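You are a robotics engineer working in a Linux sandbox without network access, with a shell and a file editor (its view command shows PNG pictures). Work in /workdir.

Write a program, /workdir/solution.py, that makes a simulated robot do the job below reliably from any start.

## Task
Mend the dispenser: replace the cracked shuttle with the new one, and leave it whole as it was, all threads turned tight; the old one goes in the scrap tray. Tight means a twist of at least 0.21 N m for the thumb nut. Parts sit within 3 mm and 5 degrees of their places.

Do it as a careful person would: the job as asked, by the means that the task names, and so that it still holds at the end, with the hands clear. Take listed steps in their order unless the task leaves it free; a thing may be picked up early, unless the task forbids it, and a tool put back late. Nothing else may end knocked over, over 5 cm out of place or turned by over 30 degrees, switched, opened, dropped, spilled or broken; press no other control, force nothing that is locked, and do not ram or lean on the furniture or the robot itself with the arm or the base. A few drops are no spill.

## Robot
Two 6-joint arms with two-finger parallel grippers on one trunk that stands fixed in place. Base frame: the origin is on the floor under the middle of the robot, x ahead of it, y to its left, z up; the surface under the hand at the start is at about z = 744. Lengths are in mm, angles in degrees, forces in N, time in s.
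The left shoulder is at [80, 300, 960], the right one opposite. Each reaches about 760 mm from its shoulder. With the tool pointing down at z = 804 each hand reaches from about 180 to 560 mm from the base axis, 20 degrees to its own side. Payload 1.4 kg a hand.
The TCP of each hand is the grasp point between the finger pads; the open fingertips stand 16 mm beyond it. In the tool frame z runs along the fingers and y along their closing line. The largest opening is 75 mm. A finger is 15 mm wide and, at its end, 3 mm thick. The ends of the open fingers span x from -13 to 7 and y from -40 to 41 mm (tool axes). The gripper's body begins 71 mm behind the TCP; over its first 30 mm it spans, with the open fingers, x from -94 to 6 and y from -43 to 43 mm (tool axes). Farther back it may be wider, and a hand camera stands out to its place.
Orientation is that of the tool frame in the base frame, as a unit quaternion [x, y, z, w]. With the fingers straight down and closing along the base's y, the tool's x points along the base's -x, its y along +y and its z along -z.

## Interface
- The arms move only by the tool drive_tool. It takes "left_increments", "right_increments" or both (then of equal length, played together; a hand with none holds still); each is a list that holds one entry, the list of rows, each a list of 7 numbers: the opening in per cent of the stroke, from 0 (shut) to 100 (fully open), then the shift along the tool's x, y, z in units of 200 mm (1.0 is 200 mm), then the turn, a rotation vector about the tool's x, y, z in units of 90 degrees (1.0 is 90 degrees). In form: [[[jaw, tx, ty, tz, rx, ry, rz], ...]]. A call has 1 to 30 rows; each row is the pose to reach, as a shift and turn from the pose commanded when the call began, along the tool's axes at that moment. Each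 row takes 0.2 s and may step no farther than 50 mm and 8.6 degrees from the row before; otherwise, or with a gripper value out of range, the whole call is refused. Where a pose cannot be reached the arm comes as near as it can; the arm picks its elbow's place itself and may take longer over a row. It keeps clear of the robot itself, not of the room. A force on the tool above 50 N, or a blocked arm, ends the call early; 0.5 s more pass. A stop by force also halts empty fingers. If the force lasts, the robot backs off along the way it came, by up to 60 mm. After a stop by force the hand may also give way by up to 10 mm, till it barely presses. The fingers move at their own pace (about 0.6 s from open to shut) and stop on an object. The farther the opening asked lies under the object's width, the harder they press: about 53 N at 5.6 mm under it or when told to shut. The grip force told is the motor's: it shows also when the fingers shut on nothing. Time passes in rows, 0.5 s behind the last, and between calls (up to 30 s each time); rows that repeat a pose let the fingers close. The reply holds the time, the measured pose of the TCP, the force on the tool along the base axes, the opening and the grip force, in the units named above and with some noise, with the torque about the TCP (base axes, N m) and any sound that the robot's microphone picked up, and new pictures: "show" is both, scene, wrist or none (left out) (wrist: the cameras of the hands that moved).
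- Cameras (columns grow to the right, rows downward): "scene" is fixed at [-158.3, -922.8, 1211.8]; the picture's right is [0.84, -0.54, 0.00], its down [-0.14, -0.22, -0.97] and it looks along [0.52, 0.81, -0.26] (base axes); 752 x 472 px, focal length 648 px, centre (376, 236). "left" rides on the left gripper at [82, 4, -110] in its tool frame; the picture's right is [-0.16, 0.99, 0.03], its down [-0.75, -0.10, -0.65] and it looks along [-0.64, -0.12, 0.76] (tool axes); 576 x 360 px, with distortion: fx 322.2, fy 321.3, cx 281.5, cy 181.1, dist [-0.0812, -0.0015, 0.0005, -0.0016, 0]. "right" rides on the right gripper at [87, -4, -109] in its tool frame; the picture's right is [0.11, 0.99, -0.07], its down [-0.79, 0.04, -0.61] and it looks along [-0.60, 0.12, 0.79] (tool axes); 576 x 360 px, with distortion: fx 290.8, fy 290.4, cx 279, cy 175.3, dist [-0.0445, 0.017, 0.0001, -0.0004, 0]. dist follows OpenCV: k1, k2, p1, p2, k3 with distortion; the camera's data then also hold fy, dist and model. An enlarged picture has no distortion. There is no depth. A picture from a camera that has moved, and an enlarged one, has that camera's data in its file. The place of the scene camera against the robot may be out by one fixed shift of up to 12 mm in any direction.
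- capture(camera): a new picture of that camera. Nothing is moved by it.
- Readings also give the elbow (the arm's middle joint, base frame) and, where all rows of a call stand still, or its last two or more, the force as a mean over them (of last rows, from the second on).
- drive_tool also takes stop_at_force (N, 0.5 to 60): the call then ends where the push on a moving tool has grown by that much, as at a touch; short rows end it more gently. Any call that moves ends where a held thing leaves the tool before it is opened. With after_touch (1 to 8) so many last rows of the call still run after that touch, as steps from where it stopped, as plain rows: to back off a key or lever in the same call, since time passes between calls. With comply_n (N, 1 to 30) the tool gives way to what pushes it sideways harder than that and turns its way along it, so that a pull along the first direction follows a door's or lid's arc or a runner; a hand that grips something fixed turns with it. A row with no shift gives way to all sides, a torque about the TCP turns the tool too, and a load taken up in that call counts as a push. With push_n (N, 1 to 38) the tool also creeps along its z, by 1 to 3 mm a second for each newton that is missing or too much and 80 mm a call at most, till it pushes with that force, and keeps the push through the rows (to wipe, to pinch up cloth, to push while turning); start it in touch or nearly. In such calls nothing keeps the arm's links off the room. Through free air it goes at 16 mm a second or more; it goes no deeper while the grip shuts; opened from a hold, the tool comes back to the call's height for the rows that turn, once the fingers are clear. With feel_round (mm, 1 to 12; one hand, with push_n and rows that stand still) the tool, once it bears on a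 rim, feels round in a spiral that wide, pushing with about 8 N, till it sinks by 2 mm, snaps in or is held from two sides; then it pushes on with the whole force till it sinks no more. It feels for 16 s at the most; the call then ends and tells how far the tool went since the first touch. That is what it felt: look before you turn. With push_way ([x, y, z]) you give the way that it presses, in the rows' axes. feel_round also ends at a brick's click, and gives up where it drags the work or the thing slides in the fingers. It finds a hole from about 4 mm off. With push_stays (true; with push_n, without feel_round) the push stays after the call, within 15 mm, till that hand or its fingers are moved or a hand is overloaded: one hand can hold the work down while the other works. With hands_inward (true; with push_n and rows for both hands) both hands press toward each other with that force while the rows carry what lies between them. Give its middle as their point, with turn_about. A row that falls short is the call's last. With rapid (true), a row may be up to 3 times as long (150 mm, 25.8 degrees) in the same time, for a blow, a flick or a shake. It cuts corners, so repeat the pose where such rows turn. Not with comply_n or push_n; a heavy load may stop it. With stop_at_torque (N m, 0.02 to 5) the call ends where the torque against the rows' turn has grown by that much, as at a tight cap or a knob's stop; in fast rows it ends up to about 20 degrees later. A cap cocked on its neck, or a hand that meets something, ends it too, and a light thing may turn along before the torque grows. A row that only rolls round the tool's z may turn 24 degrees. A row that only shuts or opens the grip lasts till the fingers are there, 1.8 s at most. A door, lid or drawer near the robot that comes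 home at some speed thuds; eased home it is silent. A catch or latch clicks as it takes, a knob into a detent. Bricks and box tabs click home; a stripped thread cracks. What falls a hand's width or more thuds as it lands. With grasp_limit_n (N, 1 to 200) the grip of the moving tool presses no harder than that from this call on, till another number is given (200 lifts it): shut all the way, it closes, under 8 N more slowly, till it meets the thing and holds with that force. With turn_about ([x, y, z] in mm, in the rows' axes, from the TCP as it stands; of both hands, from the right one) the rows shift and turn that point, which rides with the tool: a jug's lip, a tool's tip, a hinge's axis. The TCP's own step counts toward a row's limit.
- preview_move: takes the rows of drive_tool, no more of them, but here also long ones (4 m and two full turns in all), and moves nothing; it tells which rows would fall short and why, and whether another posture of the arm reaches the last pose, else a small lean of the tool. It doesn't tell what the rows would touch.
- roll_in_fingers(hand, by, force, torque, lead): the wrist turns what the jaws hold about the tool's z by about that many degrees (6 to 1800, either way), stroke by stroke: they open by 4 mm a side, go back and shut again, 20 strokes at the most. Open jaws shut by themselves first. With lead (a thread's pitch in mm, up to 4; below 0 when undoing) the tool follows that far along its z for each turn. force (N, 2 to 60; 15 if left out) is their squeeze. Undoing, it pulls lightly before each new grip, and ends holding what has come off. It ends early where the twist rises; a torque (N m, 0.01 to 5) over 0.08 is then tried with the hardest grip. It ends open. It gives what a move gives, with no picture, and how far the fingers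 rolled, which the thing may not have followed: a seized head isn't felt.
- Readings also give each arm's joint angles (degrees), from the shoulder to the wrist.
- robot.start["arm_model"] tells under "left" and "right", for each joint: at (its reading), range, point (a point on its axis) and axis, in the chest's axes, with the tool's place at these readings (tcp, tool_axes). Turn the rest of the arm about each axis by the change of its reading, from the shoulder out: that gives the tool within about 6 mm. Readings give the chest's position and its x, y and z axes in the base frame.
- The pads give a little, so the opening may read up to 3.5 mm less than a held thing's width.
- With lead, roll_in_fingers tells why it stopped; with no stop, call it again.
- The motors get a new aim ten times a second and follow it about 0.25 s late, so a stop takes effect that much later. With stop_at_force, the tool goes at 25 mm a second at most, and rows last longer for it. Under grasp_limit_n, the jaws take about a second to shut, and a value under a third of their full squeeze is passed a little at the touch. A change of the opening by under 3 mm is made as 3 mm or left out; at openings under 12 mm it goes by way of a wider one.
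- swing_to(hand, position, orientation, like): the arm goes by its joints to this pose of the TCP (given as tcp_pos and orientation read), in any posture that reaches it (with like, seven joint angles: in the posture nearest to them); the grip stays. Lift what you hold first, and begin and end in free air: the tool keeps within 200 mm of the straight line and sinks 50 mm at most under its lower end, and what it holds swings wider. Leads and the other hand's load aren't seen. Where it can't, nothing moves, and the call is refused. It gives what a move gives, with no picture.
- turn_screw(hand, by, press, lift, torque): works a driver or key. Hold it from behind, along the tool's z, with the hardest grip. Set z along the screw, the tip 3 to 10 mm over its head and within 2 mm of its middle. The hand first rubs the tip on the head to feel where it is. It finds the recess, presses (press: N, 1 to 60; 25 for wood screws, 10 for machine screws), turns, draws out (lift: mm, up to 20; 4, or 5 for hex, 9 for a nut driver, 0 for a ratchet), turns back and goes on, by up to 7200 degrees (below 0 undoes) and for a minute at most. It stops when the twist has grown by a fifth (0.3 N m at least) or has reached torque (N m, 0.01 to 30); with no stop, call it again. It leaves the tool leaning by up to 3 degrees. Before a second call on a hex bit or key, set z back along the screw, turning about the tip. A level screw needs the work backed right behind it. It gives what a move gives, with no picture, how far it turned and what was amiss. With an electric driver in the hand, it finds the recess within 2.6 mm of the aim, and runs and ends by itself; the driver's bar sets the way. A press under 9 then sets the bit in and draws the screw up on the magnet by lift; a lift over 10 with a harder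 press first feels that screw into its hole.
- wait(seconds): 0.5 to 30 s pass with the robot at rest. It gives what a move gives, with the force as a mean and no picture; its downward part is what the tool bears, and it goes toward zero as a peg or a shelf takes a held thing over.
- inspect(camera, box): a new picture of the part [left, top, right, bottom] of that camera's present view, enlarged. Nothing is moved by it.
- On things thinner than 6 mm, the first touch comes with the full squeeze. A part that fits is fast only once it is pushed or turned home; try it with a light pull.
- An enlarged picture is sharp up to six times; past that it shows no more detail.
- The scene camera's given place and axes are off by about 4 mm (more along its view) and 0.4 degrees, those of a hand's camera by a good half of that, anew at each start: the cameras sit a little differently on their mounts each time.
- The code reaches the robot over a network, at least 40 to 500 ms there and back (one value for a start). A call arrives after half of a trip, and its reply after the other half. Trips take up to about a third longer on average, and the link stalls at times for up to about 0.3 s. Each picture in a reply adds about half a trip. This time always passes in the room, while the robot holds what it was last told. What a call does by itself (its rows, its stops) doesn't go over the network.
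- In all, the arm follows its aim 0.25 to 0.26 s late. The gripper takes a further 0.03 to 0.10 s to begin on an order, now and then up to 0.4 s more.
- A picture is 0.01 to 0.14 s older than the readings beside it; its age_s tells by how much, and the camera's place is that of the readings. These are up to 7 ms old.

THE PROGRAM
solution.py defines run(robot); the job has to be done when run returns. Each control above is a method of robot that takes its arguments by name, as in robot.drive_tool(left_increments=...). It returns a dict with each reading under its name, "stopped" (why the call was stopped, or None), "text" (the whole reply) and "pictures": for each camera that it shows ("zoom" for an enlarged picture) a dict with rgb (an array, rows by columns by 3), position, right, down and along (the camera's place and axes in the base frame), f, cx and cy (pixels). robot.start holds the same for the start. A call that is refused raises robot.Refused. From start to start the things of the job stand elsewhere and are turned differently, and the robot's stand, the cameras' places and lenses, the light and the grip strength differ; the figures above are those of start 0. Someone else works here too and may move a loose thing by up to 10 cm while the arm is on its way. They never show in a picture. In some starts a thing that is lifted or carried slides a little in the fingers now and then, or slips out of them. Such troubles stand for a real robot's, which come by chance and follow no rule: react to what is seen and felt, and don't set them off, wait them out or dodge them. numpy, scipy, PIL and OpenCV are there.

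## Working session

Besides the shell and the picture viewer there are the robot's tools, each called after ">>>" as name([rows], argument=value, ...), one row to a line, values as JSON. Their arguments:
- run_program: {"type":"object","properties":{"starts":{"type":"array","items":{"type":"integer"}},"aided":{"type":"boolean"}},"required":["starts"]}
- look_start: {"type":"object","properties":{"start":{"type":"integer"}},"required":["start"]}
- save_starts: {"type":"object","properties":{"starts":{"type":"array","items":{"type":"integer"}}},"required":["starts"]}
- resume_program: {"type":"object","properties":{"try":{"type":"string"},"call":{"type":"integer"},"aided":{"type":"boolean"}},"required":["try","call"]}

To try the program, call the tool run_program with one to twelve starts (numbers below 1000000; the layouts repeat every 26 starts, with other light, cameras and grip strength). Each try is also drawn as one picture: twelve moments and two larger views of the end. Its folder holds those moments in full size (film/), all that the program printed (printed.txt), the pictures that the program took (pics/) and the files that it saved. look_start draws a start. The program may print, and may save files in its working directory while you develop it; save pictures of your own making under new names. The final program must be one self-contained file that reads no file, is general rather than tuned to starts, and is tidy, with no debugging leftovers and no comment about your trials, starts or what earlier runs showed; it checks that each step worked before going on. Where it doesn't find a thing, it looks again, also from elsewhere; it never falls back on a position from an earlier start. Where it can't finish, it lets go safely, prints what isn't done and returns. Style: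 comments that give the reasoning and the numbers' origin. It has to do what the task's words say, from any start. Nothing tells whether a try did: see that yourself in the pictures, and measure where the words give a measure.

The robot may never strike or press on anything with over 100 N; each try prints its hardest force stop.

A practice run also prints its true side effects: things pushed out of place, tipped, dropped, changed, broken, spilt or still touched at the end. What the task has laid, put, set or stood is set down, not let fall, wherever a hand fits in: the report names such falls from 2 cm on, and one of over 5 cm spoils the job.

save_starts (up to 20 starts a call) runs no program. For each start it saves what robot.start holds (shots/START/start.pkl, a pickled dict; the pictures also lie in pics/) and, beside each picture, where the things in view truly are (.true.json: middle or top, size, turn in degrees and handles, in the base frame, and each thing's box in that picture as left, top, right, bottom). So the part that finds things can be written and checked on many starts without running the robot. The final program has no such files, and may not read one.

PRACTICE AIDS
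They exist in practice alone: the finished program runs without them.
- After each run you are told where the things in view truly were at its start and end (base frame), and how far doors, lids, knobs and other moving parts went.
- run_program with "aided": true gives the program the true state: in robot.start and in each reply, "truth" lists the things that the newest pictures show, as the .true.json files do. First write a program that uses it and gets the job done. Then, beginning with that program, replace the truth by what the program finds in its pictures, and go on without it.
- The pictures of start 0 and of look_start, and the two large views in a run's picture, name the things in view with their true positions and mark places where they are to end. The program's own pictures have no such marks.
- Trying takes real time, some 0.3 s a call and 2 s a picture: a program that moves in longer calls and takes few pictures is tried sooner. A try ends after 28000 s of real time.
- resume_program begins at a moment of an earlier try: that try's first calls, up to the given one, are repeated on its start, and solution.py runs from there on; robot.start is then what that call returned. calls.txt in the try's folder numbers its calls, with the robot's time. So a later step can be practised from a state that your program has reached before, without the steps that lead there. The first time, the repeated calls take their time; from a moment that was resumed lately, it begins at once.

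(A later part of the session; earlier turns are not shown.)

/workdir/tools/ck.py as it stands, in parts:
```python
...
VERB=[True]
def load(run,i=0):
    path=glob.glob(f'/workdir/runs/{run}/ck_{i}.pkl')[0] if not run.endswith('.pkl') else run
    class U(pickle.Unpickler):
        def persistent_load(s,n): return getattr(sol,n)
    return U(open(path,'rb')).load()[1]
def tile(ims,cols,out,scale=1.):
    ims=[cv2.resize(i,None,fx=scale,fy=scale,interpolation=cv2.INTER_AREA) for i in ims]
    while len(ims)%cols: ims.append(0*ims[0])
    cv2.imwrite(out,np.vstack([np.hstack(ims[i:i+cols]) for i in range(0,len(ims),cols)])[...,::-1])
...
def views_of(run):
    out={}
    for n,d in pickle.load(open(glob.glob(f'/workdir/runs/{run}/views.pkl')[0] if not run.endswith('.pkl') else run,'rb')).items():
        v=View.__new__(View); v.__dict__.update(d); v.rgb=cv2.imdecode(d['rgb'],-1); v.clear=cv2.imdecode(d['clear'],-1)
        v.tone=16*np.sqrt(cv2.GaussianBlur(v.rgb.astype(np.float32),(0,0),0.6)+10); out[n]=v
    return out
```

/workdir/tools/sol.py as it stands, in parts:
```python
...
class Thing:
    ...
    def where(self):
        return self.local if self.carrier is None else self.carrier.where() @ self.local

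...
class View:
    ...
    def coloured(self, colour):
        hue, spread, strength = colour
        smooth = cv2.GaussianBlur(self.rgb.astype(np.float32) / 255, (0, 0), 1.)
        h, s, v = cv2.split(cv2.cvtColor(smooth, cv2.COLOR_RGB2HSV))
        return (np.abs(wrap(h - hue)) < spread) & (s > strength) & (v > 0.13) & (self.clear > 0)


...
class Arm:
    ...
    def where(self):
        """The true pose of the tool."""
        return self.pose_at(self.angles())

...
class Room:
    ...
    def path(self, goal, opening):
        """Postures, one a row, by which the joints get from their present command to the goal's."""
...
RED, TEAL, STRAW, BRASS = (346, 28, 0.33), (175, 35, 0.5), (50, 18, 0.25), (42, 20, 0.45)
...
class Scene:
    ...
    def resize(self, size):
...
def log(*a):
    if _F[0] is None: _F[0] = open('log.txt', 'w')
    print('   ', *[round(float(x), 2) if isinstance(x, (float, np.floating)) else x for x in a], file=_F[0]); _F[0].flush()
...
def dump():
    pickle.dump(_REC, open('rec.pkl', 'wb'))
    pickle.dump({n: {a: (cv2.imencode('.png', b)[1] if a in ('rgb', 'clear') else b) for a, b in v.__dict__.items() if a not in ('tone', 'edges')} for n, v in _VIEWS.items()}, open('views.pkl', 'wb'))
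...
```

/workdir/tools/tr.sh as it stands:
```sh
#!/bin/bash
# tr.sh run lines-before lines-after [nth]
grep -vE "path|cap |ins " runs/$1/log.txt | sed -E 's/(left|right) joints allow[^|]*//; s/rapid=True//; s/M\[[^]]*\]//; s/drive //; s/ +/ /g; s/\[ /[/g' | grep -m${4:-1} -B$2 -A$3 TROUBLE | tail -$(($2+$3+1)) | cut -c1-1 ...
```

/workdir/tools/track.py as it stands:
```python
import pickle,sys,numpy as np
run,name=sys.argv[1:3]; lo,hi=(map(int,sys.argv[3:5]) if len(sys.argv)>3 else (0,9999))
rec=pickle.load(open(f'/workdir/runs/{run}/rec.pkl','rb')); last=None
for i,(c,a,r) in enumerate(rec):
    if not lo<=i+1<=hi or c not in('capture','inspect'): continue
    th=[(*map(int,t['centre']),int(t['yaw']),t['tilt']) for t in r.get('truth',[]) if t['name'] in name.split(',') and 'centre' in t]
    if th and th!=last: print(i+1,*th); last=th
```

View /tmp/v.jpg

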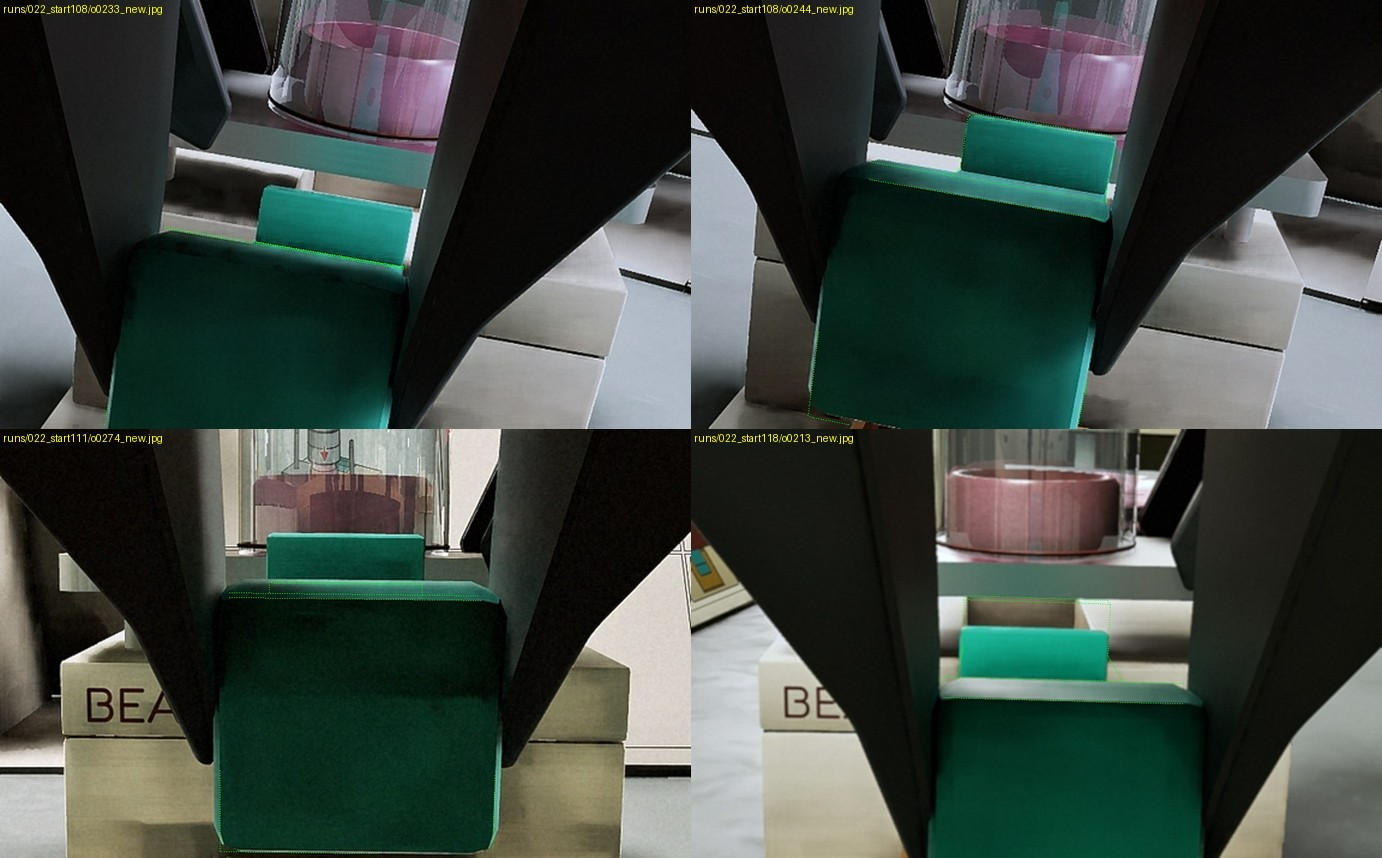

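```bash
cd /workdir && for a in "124 1" "124 2" "111 1" "111 3" "122 2" "122 3" "123 1"; do set -- $a; echo "== $a"; bash tools/tr.sh 022_start$1 7 0 $2 | grep -v "glide miss" | sed -E 's/F\[[^]]*\]//' | cut -c1-120; done
```

```text
== 124 1
 CHECKPOINT 3 call 157 real 553.98
 STEP 4 fitting the new shuttle
 EXCHANGE 0.97 left -1 61 0
 PLAN 0.63 left tilt 26.0 [-0. 6.4 21.56] (array([382. , -48. , 734.94]), -28.7990651972353)
 #158 R 10r t354.4 p[249.2,-385.1,1022.2]  w74.7 g0.1 
 #159 L 26r t360.4 p[484.7,-34.4,808.1]  w57.0 g0.0 
 note new shuttle 0.66 (array([496.64, -40.41, 736.98]), -103.37157511618253)
 TROUBLE fitting the new shuttle the new shuttle lies otherwise than it seemed
== 124 2
 note new shuttle 0.66 (array([496.64, -40.41, 736.98]), -103.37157511618253)
 TROUBLE fitting the new shuttle the new shuttle lies otherwise than it seemed
 EXCHANGE 0.97 left -1 61 0
 PLAN 0.88 right tilt 48.0 [-0. -58.04 22.83] None
 #161 L 26r t367.0 p[244.5,388.5,1023.1]  w57.0 g0.0 
 #162 R 19r t371.4 p[434.4,-25.1,809.3]  w56.7 g0.0 
 note new shuttle 0.94 (array([495.3 , -39.15, 733.3 ]), 76.2136708073801)
 TROUBLE fitting the new shuttle the new shuttle lies otherwise than it seemed
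== 111 1
 refine cracked shuttle 0.97 [3.34 1.76 -3.92 0.77 -1.14 -0.1 ]
 CHECKPOINT 3 call 169 real 637.86
 STEP 4 fitting the new shuttle
 EXCHANGE 0.94 right 1 61 0
 PLAN 0.87 left tilt 45.0 [-0. -61.44 23.2 ] None
 #170 L 7r t374.2 p[438.9,5.3,802.9]  w60.0 g0.2 
 note new shuttle 0.68 (array([549.02, -110.15, 738.96]), -135.79456668113238)
 TROUBLE fitting the new shuttle the new shuttle lies otherwise than it seemed
== 111 3
 #216 R 2r t458.1 p[387.2,255.8,774.0]  w60.0 g0.0 
 #217 R 4r t459.5 p[388.1,257.4,820.2]  w60.0 g0.1 
 PLAN 0.91 left tilt 45.0 [-0. -61.44 23.2 ] None
 #218 R 30r t466.2 p[273.0,-355.8,1018.3]  w60.0 g0.1 
 #219 R 7r t468.2 p[255.7,-393.5,1024.0]  w60.0 g0.0 
 #220 L 12r t471.3 p[398.0,236.9,810.5]  w59.3 g0.1 
 note new shuttle 0.68 (array([357.87, 205.32, 736.3 ]), 131.88488017431675)
 TROUBLE fitting the new shuttle the new shuttle lies otherwise than it seemed
== 122 2
 #187 L 8r t408.3 p[420.0,330.6,765.9]  w29.4 g51.4 
 #188 L 2r t409.5 p[420.0,331.2,766.2]  w55.2 g0.2 
 #189 L 4r t410.9 p[421.5,333.3,812.9]  w55.2 g0.1 
 PLAN 0.59 left tilt 26.0 [-0. -6.4 21.56] None
 #190 L 3r t414.1 p[466.9,357.5,811.0]  w55.2 g0.1 
 note cracked shuttle 0.72 (array([476.22, 363.42, 741.85]), 116.26503868893295)
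 TROUBLE scrapping the cracked shuttle the cracked shuttle lies otherwise than it seemed
== 122 3
 PLAN 0.59 left tilt 26.0 [-0. -6.4 21.56] None
 #190 L 3r t414.1 p[466.9,357.5,811.0]  w55.2 g0.1 
 note cracked shuttle 0.72 (array([476.22, 363.42, 741.85]), 116.26503868893295)
 TROUBLE scrapping the cracked shuttle the cracked shuttle lies otherwise than it seemed
 PLAN 0.59 left tilt 37.0 [-0. 9.54 20.99] None
 #192 L 1r t417.2 p[473.8,357.3,810.3]  w55.2 g0.1 
 note cracked shuttle 0.66 (array([472.91, 360.83, 743.51]), -63.89411326158875)
 TROUBLE scrapping the cracked shuttle the cracked shuttle lies otherwise than it seemed
== 123 1
 refine cracked shuttle 0.8 [0.63 -4.67 5.37 -1.09 0.22 0.71]
 CHECKPOINT 3 call 160 real 728.58
 STEP 4 fitting the new shuttle
 EXCHANGE 1.0 left -1 66 0
 PLAN 0.67 right tilt 26.0 [-0. 6.4 21.56] (array([464. , -78. , 742.15]), -149.71359310022947)
 #161 R 14r t429.5 p[553.0,-68.5,820.0]  w57.1 g0.0 
 note new shuttle 0.95 (array([554.24, -88.08, 740.94]), -91.5080707976247)
 TROUBLE fitting the new shuttle the new shuttle lies otherwise than it seemed
```

```bash
cd /workdir && echo == 116; grep -A14 "STEP 3" runs/022_start116/log.txt | sed -E 's/(left|right) joints allow[^|]*//; s/rapid=True//; s/M\[[^]]*\]//; s/drive //; s/ +/ /g' | cut -c1-140; echo == 123; bash tools/tr.sh 022_start123 22 14 2 | grep -v "glide miss" | cut -c1-120
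```

```text
== 116
 STEP 3 scrapping the cracked shuttle
 EXCHANGE 0.49 right 1 66 36
 path 2 -9.32 -9.32
 #108 L 7r t255.6 p[374.8,294.0,893.1] F[1.8,-3.2,10.3] w48.5 g1.2 
 #109 swing L like=[-6.0, -18.4, 0.0, 162.0, -23.4, 74.2, -8.7] t256.5 p[376.8,291.3,896.2] F[-0.3,-0.4,-3.7] w48.3 g0.1 
 TROUBLE scrapping the cracked shuttle something holds the left arm up
 EXCHANGE 0.49 right 1 66 36
 path 2 -9.32 -9.32
 #110 L 3r t258.0 p[374.3,296.0,893.5] F[0.1,-0.3,7.4] w48.5 g0.8 
 #111 swing L like=[-6.4, -18.7, 0.0, 162.2, -23.6, 73.9, -9.7] t258.9 p[377.0,294.6,897.1] F[-2.7,-2.4,1.1] w48.3 g0.0 
 TROUBLE scrapping the cracked shuttle something holds the left arm up
 EXCHANGE 0.49 right 1 66 36
 path 2 -9.32 -9.32
 #112 L 3r t260.6 p[374.0,295.8,892.7] F[-3.8,0.7,8.9] w48.5 g1.1 
 #113 swing L like=[-6.5, -18.6, 0.0, 162.7, -24.5, 73.7, -9.8] t261.5 p[376.9,294.3,897.4] F[0.8,-1.4,-2.9] w48.3 g0.3 
== 123
 GAP 2.55 1.2
 #245 L 6r t602.0 p[530.0,192.4,841.7] F[-5.3,-4.0,-1.7] w49.5 g52.5 
 LIFT 3.63 -0.04 6.83
 refine new shuttle 0.84 [0.29 0.15 -0.08 0. -0.06 -0.18]
 #246 R 6r t604.7 p[380.8,143.4,824.4] F[-1.5,-1.9,-0.5] w29.9 g53.1 
 #247 R 6r t606.9 p[380.7,146.0,824.5] F[0.7,2.6,-0.2] w29.9 g53.0 
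 #248 R 7r t609.3 p[381.3,144.9,826.2] F[0.1,0.8,0.1] w29.9 g52.9 
 #249 R 8r t611.9 p[380.0,143.4,823.7] F[-0.5,-0.1,-0.8] w29.9 g52.9 
 NOSE [2.27 -5.05 0.63]
 #250 R 11r t615.0 p[384.6,143.7,823.0] F[-2.0,6.4,-0.1] w29.9 g52.5 
 ENTER 1.6 2 -0.67
 #251 R 7r t617.4 p[379.1,145.4,823.2] F[0.3,0.6,-0.4] w29.9 g52.8 
 look right 0.74 res [1.32 -0.92 0.7 -0.31 1.26 0.66] moved [2.18 0.66]
 refine hopper 0.78 [-7.29 0. -3.92 0. 5.23 0. ]
 GAP 3.36 5.21
 TROUBLE fitting the new shuttle the left arm can't reach [533. 188. 834.]
 #254 R 1r t620.5 p[378.1,144.1,823.5] F[-1.5,-8.0,-0.2] w29.9 g52.8 
 EXCHANGE 1.0 left -1 66 0
 PLAN 0.91 right tilt 48.67 [0.01 -53.41 19.42] None
 TROUBLE fitting the new shuttle the left arm can't reach [531. 233. 855.]
 EXCHANGE 1.0 left -1 66 0
 PLAN 0.91 right tilt 48.67 [0.01 -53.41 19.42] None
 #255 L 17r t625.5 p[248.1,388.6,1017.6] F[-2.2,-1.0,-14.4] w49.0 g50.5 heard: thud, thud, thud
 #256 R 1r t626.8 p[361.2,142.5,826.3] F[3.0,9.1,-2.4] w29.9 g52.8 
 look lost 0.47
 TROUBLE fitting the new shuttle the dispenser isn't seen where it was
 EXCHANGE 1.0 left -1 66 0
 PLAN 0.91 right tilt 48.67 [0.01 -53.41 19.42] None
 #258 R 1r t629.5 p[361.1,142.0,825.3] F[1.41,2.54,-0.76] w29.9 g52.4 
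 look lost 0.46
```

View /workdir/runs/022_start116/film.png

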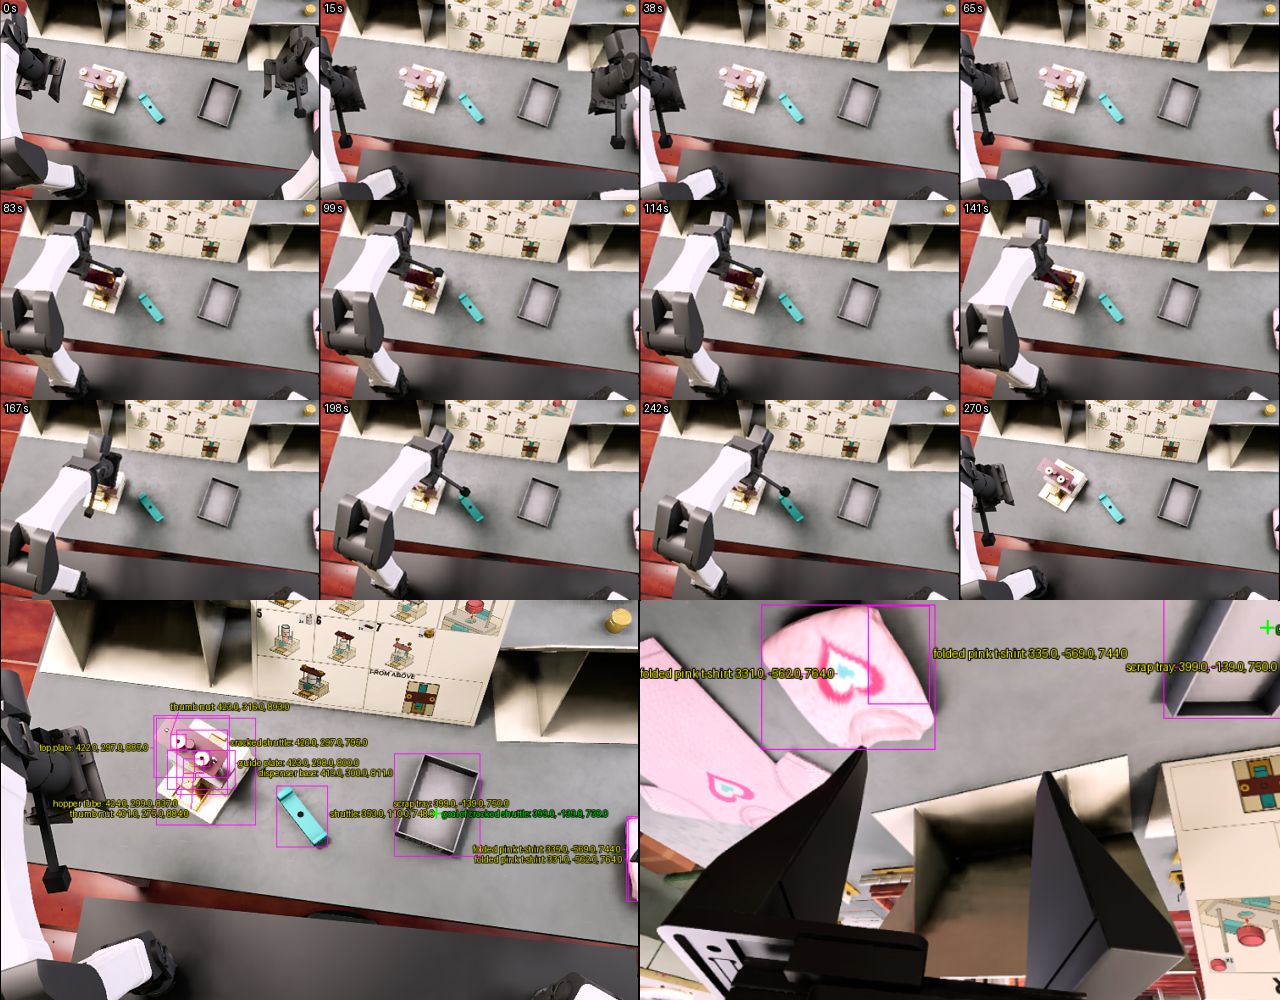

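```bash
cd /workdir && f(){ echo "== $1"; bash tools/tr.sh 022_start$1 $2 $3 $4 | sed -E 's/F\[[^]]*\]//; s/(glide miss \[[^ ]+ [^ ]+ [^ ]+).*/\1/' | cut -c1-130; }; grep -E "PLAN|tray 0" runs/022_start121/log.txt | cut -c1-150; f 122 13 0 5; python3 tools/track.py 022_start122 "cracked shuttle,scrap tray" 170 222;  f 122 6 12 1; f 108 18 0 1; python3 tools/track.py 022_start108 "cracked shuttle,scrap tray" 145 200
```

```text
    tray 0.33 [np.float64(56.0), np.float64(80.0)] 0.62 [59. 83. 30.] [ 617.79 -145.79  731.6 ] -54.07
    tray 0.33 [np.float64(48.0), np.float64(82.0)] 0.93 [51.7 79.  27. ] [ 633.39 -146.11  733.3 ] -50.82
    tray 0.22 [np.float64(48.0), np.float64(90.0)] 0.82 [50.2 90.7 27. ] [641.94 166.1  732.28] -50.32
    note scrap tray 0.73 (array([ 633.39, -146.11,  733.3 ]), -50.82455422783147)
    tray 0.33 [np.float64(48.0), np.float64(78.0)] 0.86 [44.3 73.5 30. ] [ 616.41 -155.73  732.23] -50.94
    note scrap tray 0.73 (array([ 616.41, -155.73,  732.23]), -50.9370614938992)
== 122
 refine cracked shuttle 0.64 [-0.06 3.48 0.07 2.58 0.16 0.02]
 refine scrap tray 0.59 [-7.89 8.96 -3.38 -0.46 0.34 -0.16]
 #208 L 7r t442.1 p[493.2,-79.1,790.4]  w29.0 g51.0 
 glide miss [2.6 -2.91 5.78
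 #209 L 6r t443.9 p[493.6,-81.1,793.9]  w29.0 g51.4 
 glide miss [2.13 -0.91 2.28
 #210 L 7r t445.8 p[494.2,-81.1,794.4]  w29.0 g51.1 
 glide miss [1.54 -0.94 1.8
 #211 L 8r t448.0 p[495.6,-81.7,795.6]  w29.0 g51.4 
 glide miss [0.1 -0.36 0.62
 #212 L 3r t449.2 p[497.9,-83.6,775.7]  w29.0 g51.3 
 #213 L 8r t451.4 p[503.8,-89.5,776.0]  w29.0 g50.5 
 glide miss [-8.16 7.11 -19.32
 TROUBLE scrapping the cracked shuttle the cracked shuttle meets something on its way down
170 (517, 247, 804, -161, 1) (516, -92, 759, -127, 0)
180 (487, 318, 803, -161, 0)
191 (473, 358, 757, -64, 0)
205 (468, 358, 796, -63, 1)
207 (498, -83, 794, -127, 3) (516, -92, 759, -127, 0)
216 (503, -78, 796, -128, 1) (511, -88, 759, -127, 0)
== 122
 #76 L 9r t176.1 p[567.8,238.4,907.9]  w22.5 g50.4 
 twist 0.01
 #77 L 2r t177.1 p[566.5,238.3,909.6]  w22.3 g50.9 
 PULL 6.3 1.71
 #78 L 15r t181.0 p[579.3,230.0,919.1]  w0.0 g36.0 stopped in row 13 (left hand): the held thing left the tool; the commande
 #79 swing L like=[10.0, 36.0, 0.0, 75.2, 34.9, 101.2, 14.7] t181.7 p[578.8,230.8,919.1]  w0.0 g35.8 
 TROUBLE taking off the first nut the left arm stopped: stopped in row 13 (left hand): the held thing left the tool; the commanded
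 #80 L 2r t182.9 p[581.3,228.5,920.2]  w39.9 g0.1 
 #81 L 3r t184.1 p[580.9,229.0,945.1]  w39.9 g0.0 
 NUTHAND left 33 -71.59 58.41
 #82 L 2r t185.2 p[569.6,234.6,937.8]  w39.9 g0.0 
 look left 0.92 res [0.79 -0.13 -2.56 0.08 0.48 0. ] moved [5.92 4.14]
 refine thumb nut 0.93 [0.01 0.08 -0.7 -0.26 -0.16 0. ]
 RISE 5.6
 #84 L 1r t186.1 p[563.1,243.6,932.5]  w39.9 g0.1 
 #85 L 8r t188.3 p[563.6,244.2,911.5]  w39.9 g0.1 
 glide miss [-0.62 0.09 -0.06
 #86 L 7r t190.5 p[563.0,241.4,910.9]  w21.8 g51.2 
 twist -0.82
== 108
 PLAN 0.3 right tilt 47.93 [1.88 -63.16 17.32] None
 #167 R 1r t434.3 p[303.1,143.9,840.1]  w32.6 g59.4 
 #168 R 18r t438.9 p[401.9,-224.5,828.4]  w32.6 g59.2 
 refine cracked shuttle 0.74 [-0.26 -3.28 -2.42 -2.99 -0.14 0.21]
 refine scrap tray 0.68 [2.22 6.32 -4.47 0.18 -0.43 0.11]
 #170 R 7r t442.1 p[398.1,-234.8,810.1]  w32.6 g59.7 
 glide miss [2.99 1.02 2.5
 #171 R 6r t444.2 p[399.5,-233.5,811.8]  w32.6 g59.4 
 glide miss [1.57 -0.29 0.8
 #172 R 3r t445.8 p[400.8,-232.1,788.6]  w32.6 g59.8 
 #173 R 8r t448.3 p[401.5,-233.3,773.9]  w32.6 g58.9 
 glide miss [0.24 -0.27 -0.41
 #174 R 2r t449.8 p[401.3,-233.4,773.1]  w44.6 g0.1 
 #175 R 3r t451.3 p[401.3,-234.3,815.8]  w44.6 g0.0 
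 #176 R 6r t453.4 p[393.2,-261.0,898.2]  w74.6 g0.1 
 tray 0.39 [np.float64(60.0), np.float64(82.0)] 0.84 [63.7 80.5 24. ] [471.72 -249.58 735.78] 76.47
 note scrap tray 0.84 (array([471.72, -249.58, 735.78]), 76.47067229458011)
 refine cracked shuttle 0.8 [4.05 -11.03 -9.02 2.99 0.25 4.69]
 TROUBLE scrapping the cracked shuttle the cracked shuttle isn't seen lying flat in the scrap tray
147 (448, 183, 803, -76, 0) (478, -242, 749, -105, 0)
166 (361, 161, 814, -74, 17) (478, -242, 749, -105, 0)
169 (461, -239, 819, -103, 7) (478, -242, 749, -105, 0)
177 (462, -249, 755, -100, 0) (476, -242, 749, -105, 0)
188 (460, -247, 755, -98, 0) (471, -232, 749, -98, 0)
192 (459, -247, 755, -97, 0) (471, -232, 749, -98, 0)
198 (460, -243, 755, -94, 0) (473, -226, 749, -94, 0)
```

```bash
cd /workdir && cat > /tmp/t.py <<'EOF'
import sys,re; sys.path.insert(0,'/workdir/tools')
from ck import *
S=[]
for f in sorted(glob.glob('/workdir/runs/02[02]*/rec.pkl')):
    rec=pickle.load(open(f,'rb')); th={t['name']:t for r in rec[:60] for t in r[2].get('truth',[]) if 'centre' in t}
    S.append((f[-11:-8],th['scrap tray']['size'],th['top plate']['size'][0]))
print(*S)
ims=[]
for run,pat in (('121',None),('108',177),('122',207),('108',169)):
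    d=f'/workdir/runs/022_start{run}'; V=views_of(d+'/views.pkl'); rec=pickle.load(open(d+'/rec.pkl','rb'))
    if pat is None:
        for l in open(d+'/log.txt'):
            m=re.match(r'\s*#(\d+) cap',l)
            if m: pat=int(m[1])
            if 'CHECKPOINT 0' in l: break
    ims.append(V[pat].rgb[::-1,::-1])
tile(ims,2,'/tmp/v.png',1.2)
EOF
python3 /tmp/t.py
```

```text
('105', [102.0, 181.0, 29.0], 120.0) ('106', [102.0, 164.0, 30.0], 117.0) ('107', [109.0, 161.0, 30.0], 126.0) ('108', [119.0, 166.0, 28.0], 130.0) ('109', [107.0, 179.0, 31.0], 117.0) ('110', [117.0, 177.0, 29.0], 121.0) ('112', [103.0, 174.0, 29.0], 132.0) ('113', [117.0, 178.0, 28.0], 124.0) ('114', [115.0, 178.0, 31.0], 126.0) ('115', [114.0, 165.0, 30.0], 132.0) ('116', [109.0, 162.0, 32.0], 119.0) ('117', [116.0, 182.0, 28.0], 127.0) ('108', [119.0, 166.0, 28.0], 130.0) ('110', [117.0, 177.0, 29.0], 121.0) ('111', [107.0, 178.0, 28.0], 133.0) ('112', [103.0, 174.0, 29.0], 132.0) ('116', [109.0, 162.0, 32.0], 119.0) ('118', [115.0, 157.0, 29.0], 129.0) ('119', [110.0, 163.0, 30.0], 120.0) ('120', [109.0, 184.0, 30.0], 127.0) ('121', [113.0, 163.0, 30.0], 135.0) ('122', [108.0, 161.0, 32.0], 117.0) ('123', [112.0, 172.0, 29.0], 121.0) ('124', [102.0, 174.0, 30.0], 123.0)
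```

View /tmp/v.png

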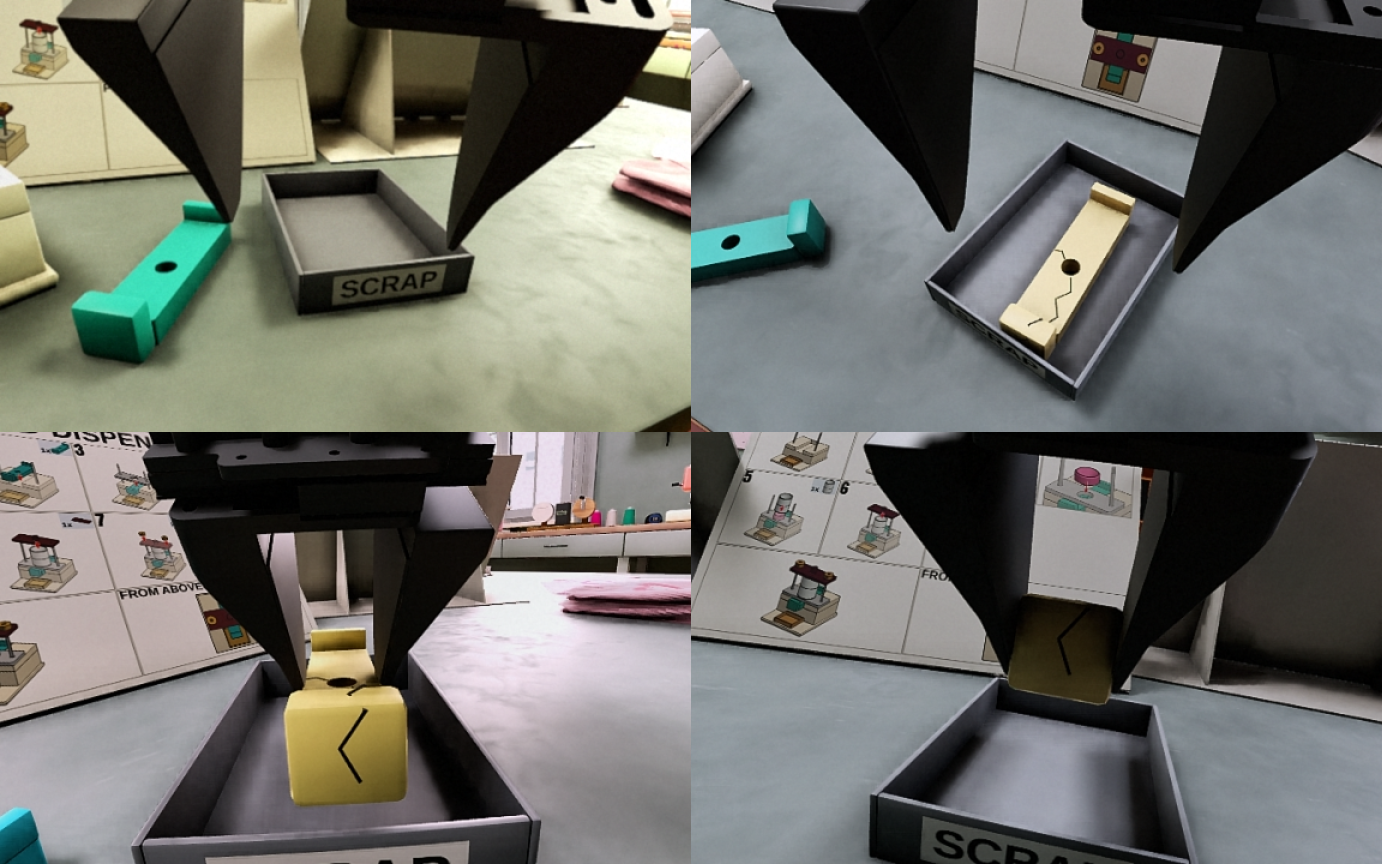

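```bash
cd /workdir && cat > tools/held.py <<'EOF'
import sys,re,copy; sys.path.insert(0,'/workdir/tools')
from ck import *
sol.overlay=lambda *a:None; VERB[0]=False
def cases():
    for run in sorted(glob.glob('/workdir/runs/02[02]_*')):
        if not glob.glob(run+'/ck_3.pkl'): continue
        ns=[];n=None;tilt=45
        for l in open(run+'/log.txt'):
            m=re.match(r'\s*#(\d+) ins (\w+)',l)
            if m: n=(int(m[1]),m[2],tilt)
            if 'PLAN' in l: tilt=float(l.split()[4])
            if 'NOSE' in l: ns.append(n)
        if not ns: continue
        j=load(run+'/ck_3.pkl'); V=views_of(run+'/views.pkl'); rec=pickle.load(open(run+'/rec.pkl','rb'))
        for n,side,tilt in ns[:3]:
            th={t['name']:t for t in rec[n-2][2].get('truth',[]) if 'centre' in t}
            yield run[-12:],n,j.size,j.arms[side=='right'].mount,tilt,[V[n-1],V[n]],th,j.base.where()
if __name__=='__main__':
    out=[]
    for c in cases():
        for v in c[5]: del v.tone
        out.append(c)
    pickle.dump(out,open('/tmp/held.pkl','wb')); print(len(out))
EOF
python3 tools/held.py; cat > /tmp/t.py <<'EOF'
import sys,re,copy; sys.path.insert(0,'/workdir/tools')
from ck import *
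C=pickle.load(open('/tmp/held.pkl','rb')); ims=[]; seen=set()
for run,n,size,mount,tilt,views,th,B in C:
    if run[-3:] in seen: continue
    seen.add(run[-3:]); v=views[1]; im=v.rgb.copy(); m=v.coloured(TEAL).astype(np.uint8)
    cv2.drawContours(im,cv2.findContours(m,cv2.RETR_LIST,cv2.CHAIN_APPROX_NONE)[0],-1,(255,0,0),2); ims.append(cv2.resize(im[::-1,::-1],(576,360)))
tile(ims,4,'/tmp/v.png',0.55); print(len(ims))
EOF
python3 /tmp/t.py
```

```text
37
17
```

View /tmp/v.png

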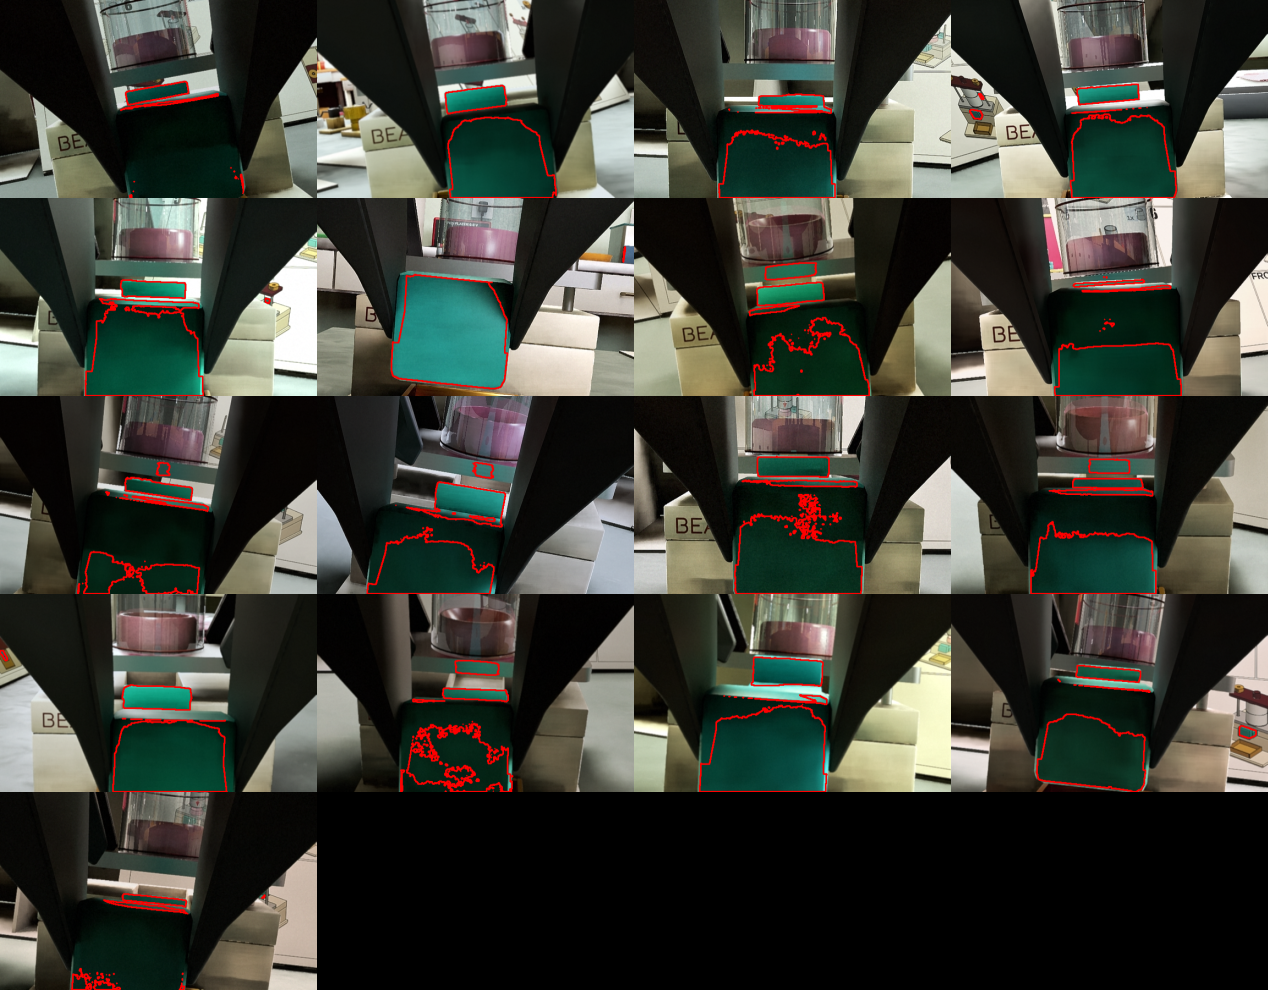

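```bash
cd /workdir && cat > /tmp/t.py <<'EOF'
import sys,re,copy; sys.path.insert(0,'/workdir/tools')
from ck import *
ims=[]
for run in ('108','110','111','118','119','123'):
    d='/workdir/runs/022_start'+run; prev=None; lifted=False
    for l in open(d+'/log.txt'):
        m=re.match(r'\s*#(\d+) cap (\w+)',l)
        if m and lifted: prev=(prev or [])+[(int(m[1]),m[2])]; lifted=False
        if 'LIFT' in l: lifted=True
        if 'NOSE' in l: break
    V=views_of(d+'/views.pkl'); n=[p for p in prev if p[1]!=prev[-1][1]][-1][0]
    v=V[n]; im=v.rgb.copy(); cv2.drawContours(im,cv2.findContours(v.clear,cv2.RETR_LIST,cv2.CHAIN_APPROX_NONE)[0],-1,(255,0,0),1); ims.append(im[::-1,::-1])
tile(ims,2,'/tmp/v.png',1.1)
EOF
python3 /tmp/t.py
```

```text
(no output)
```

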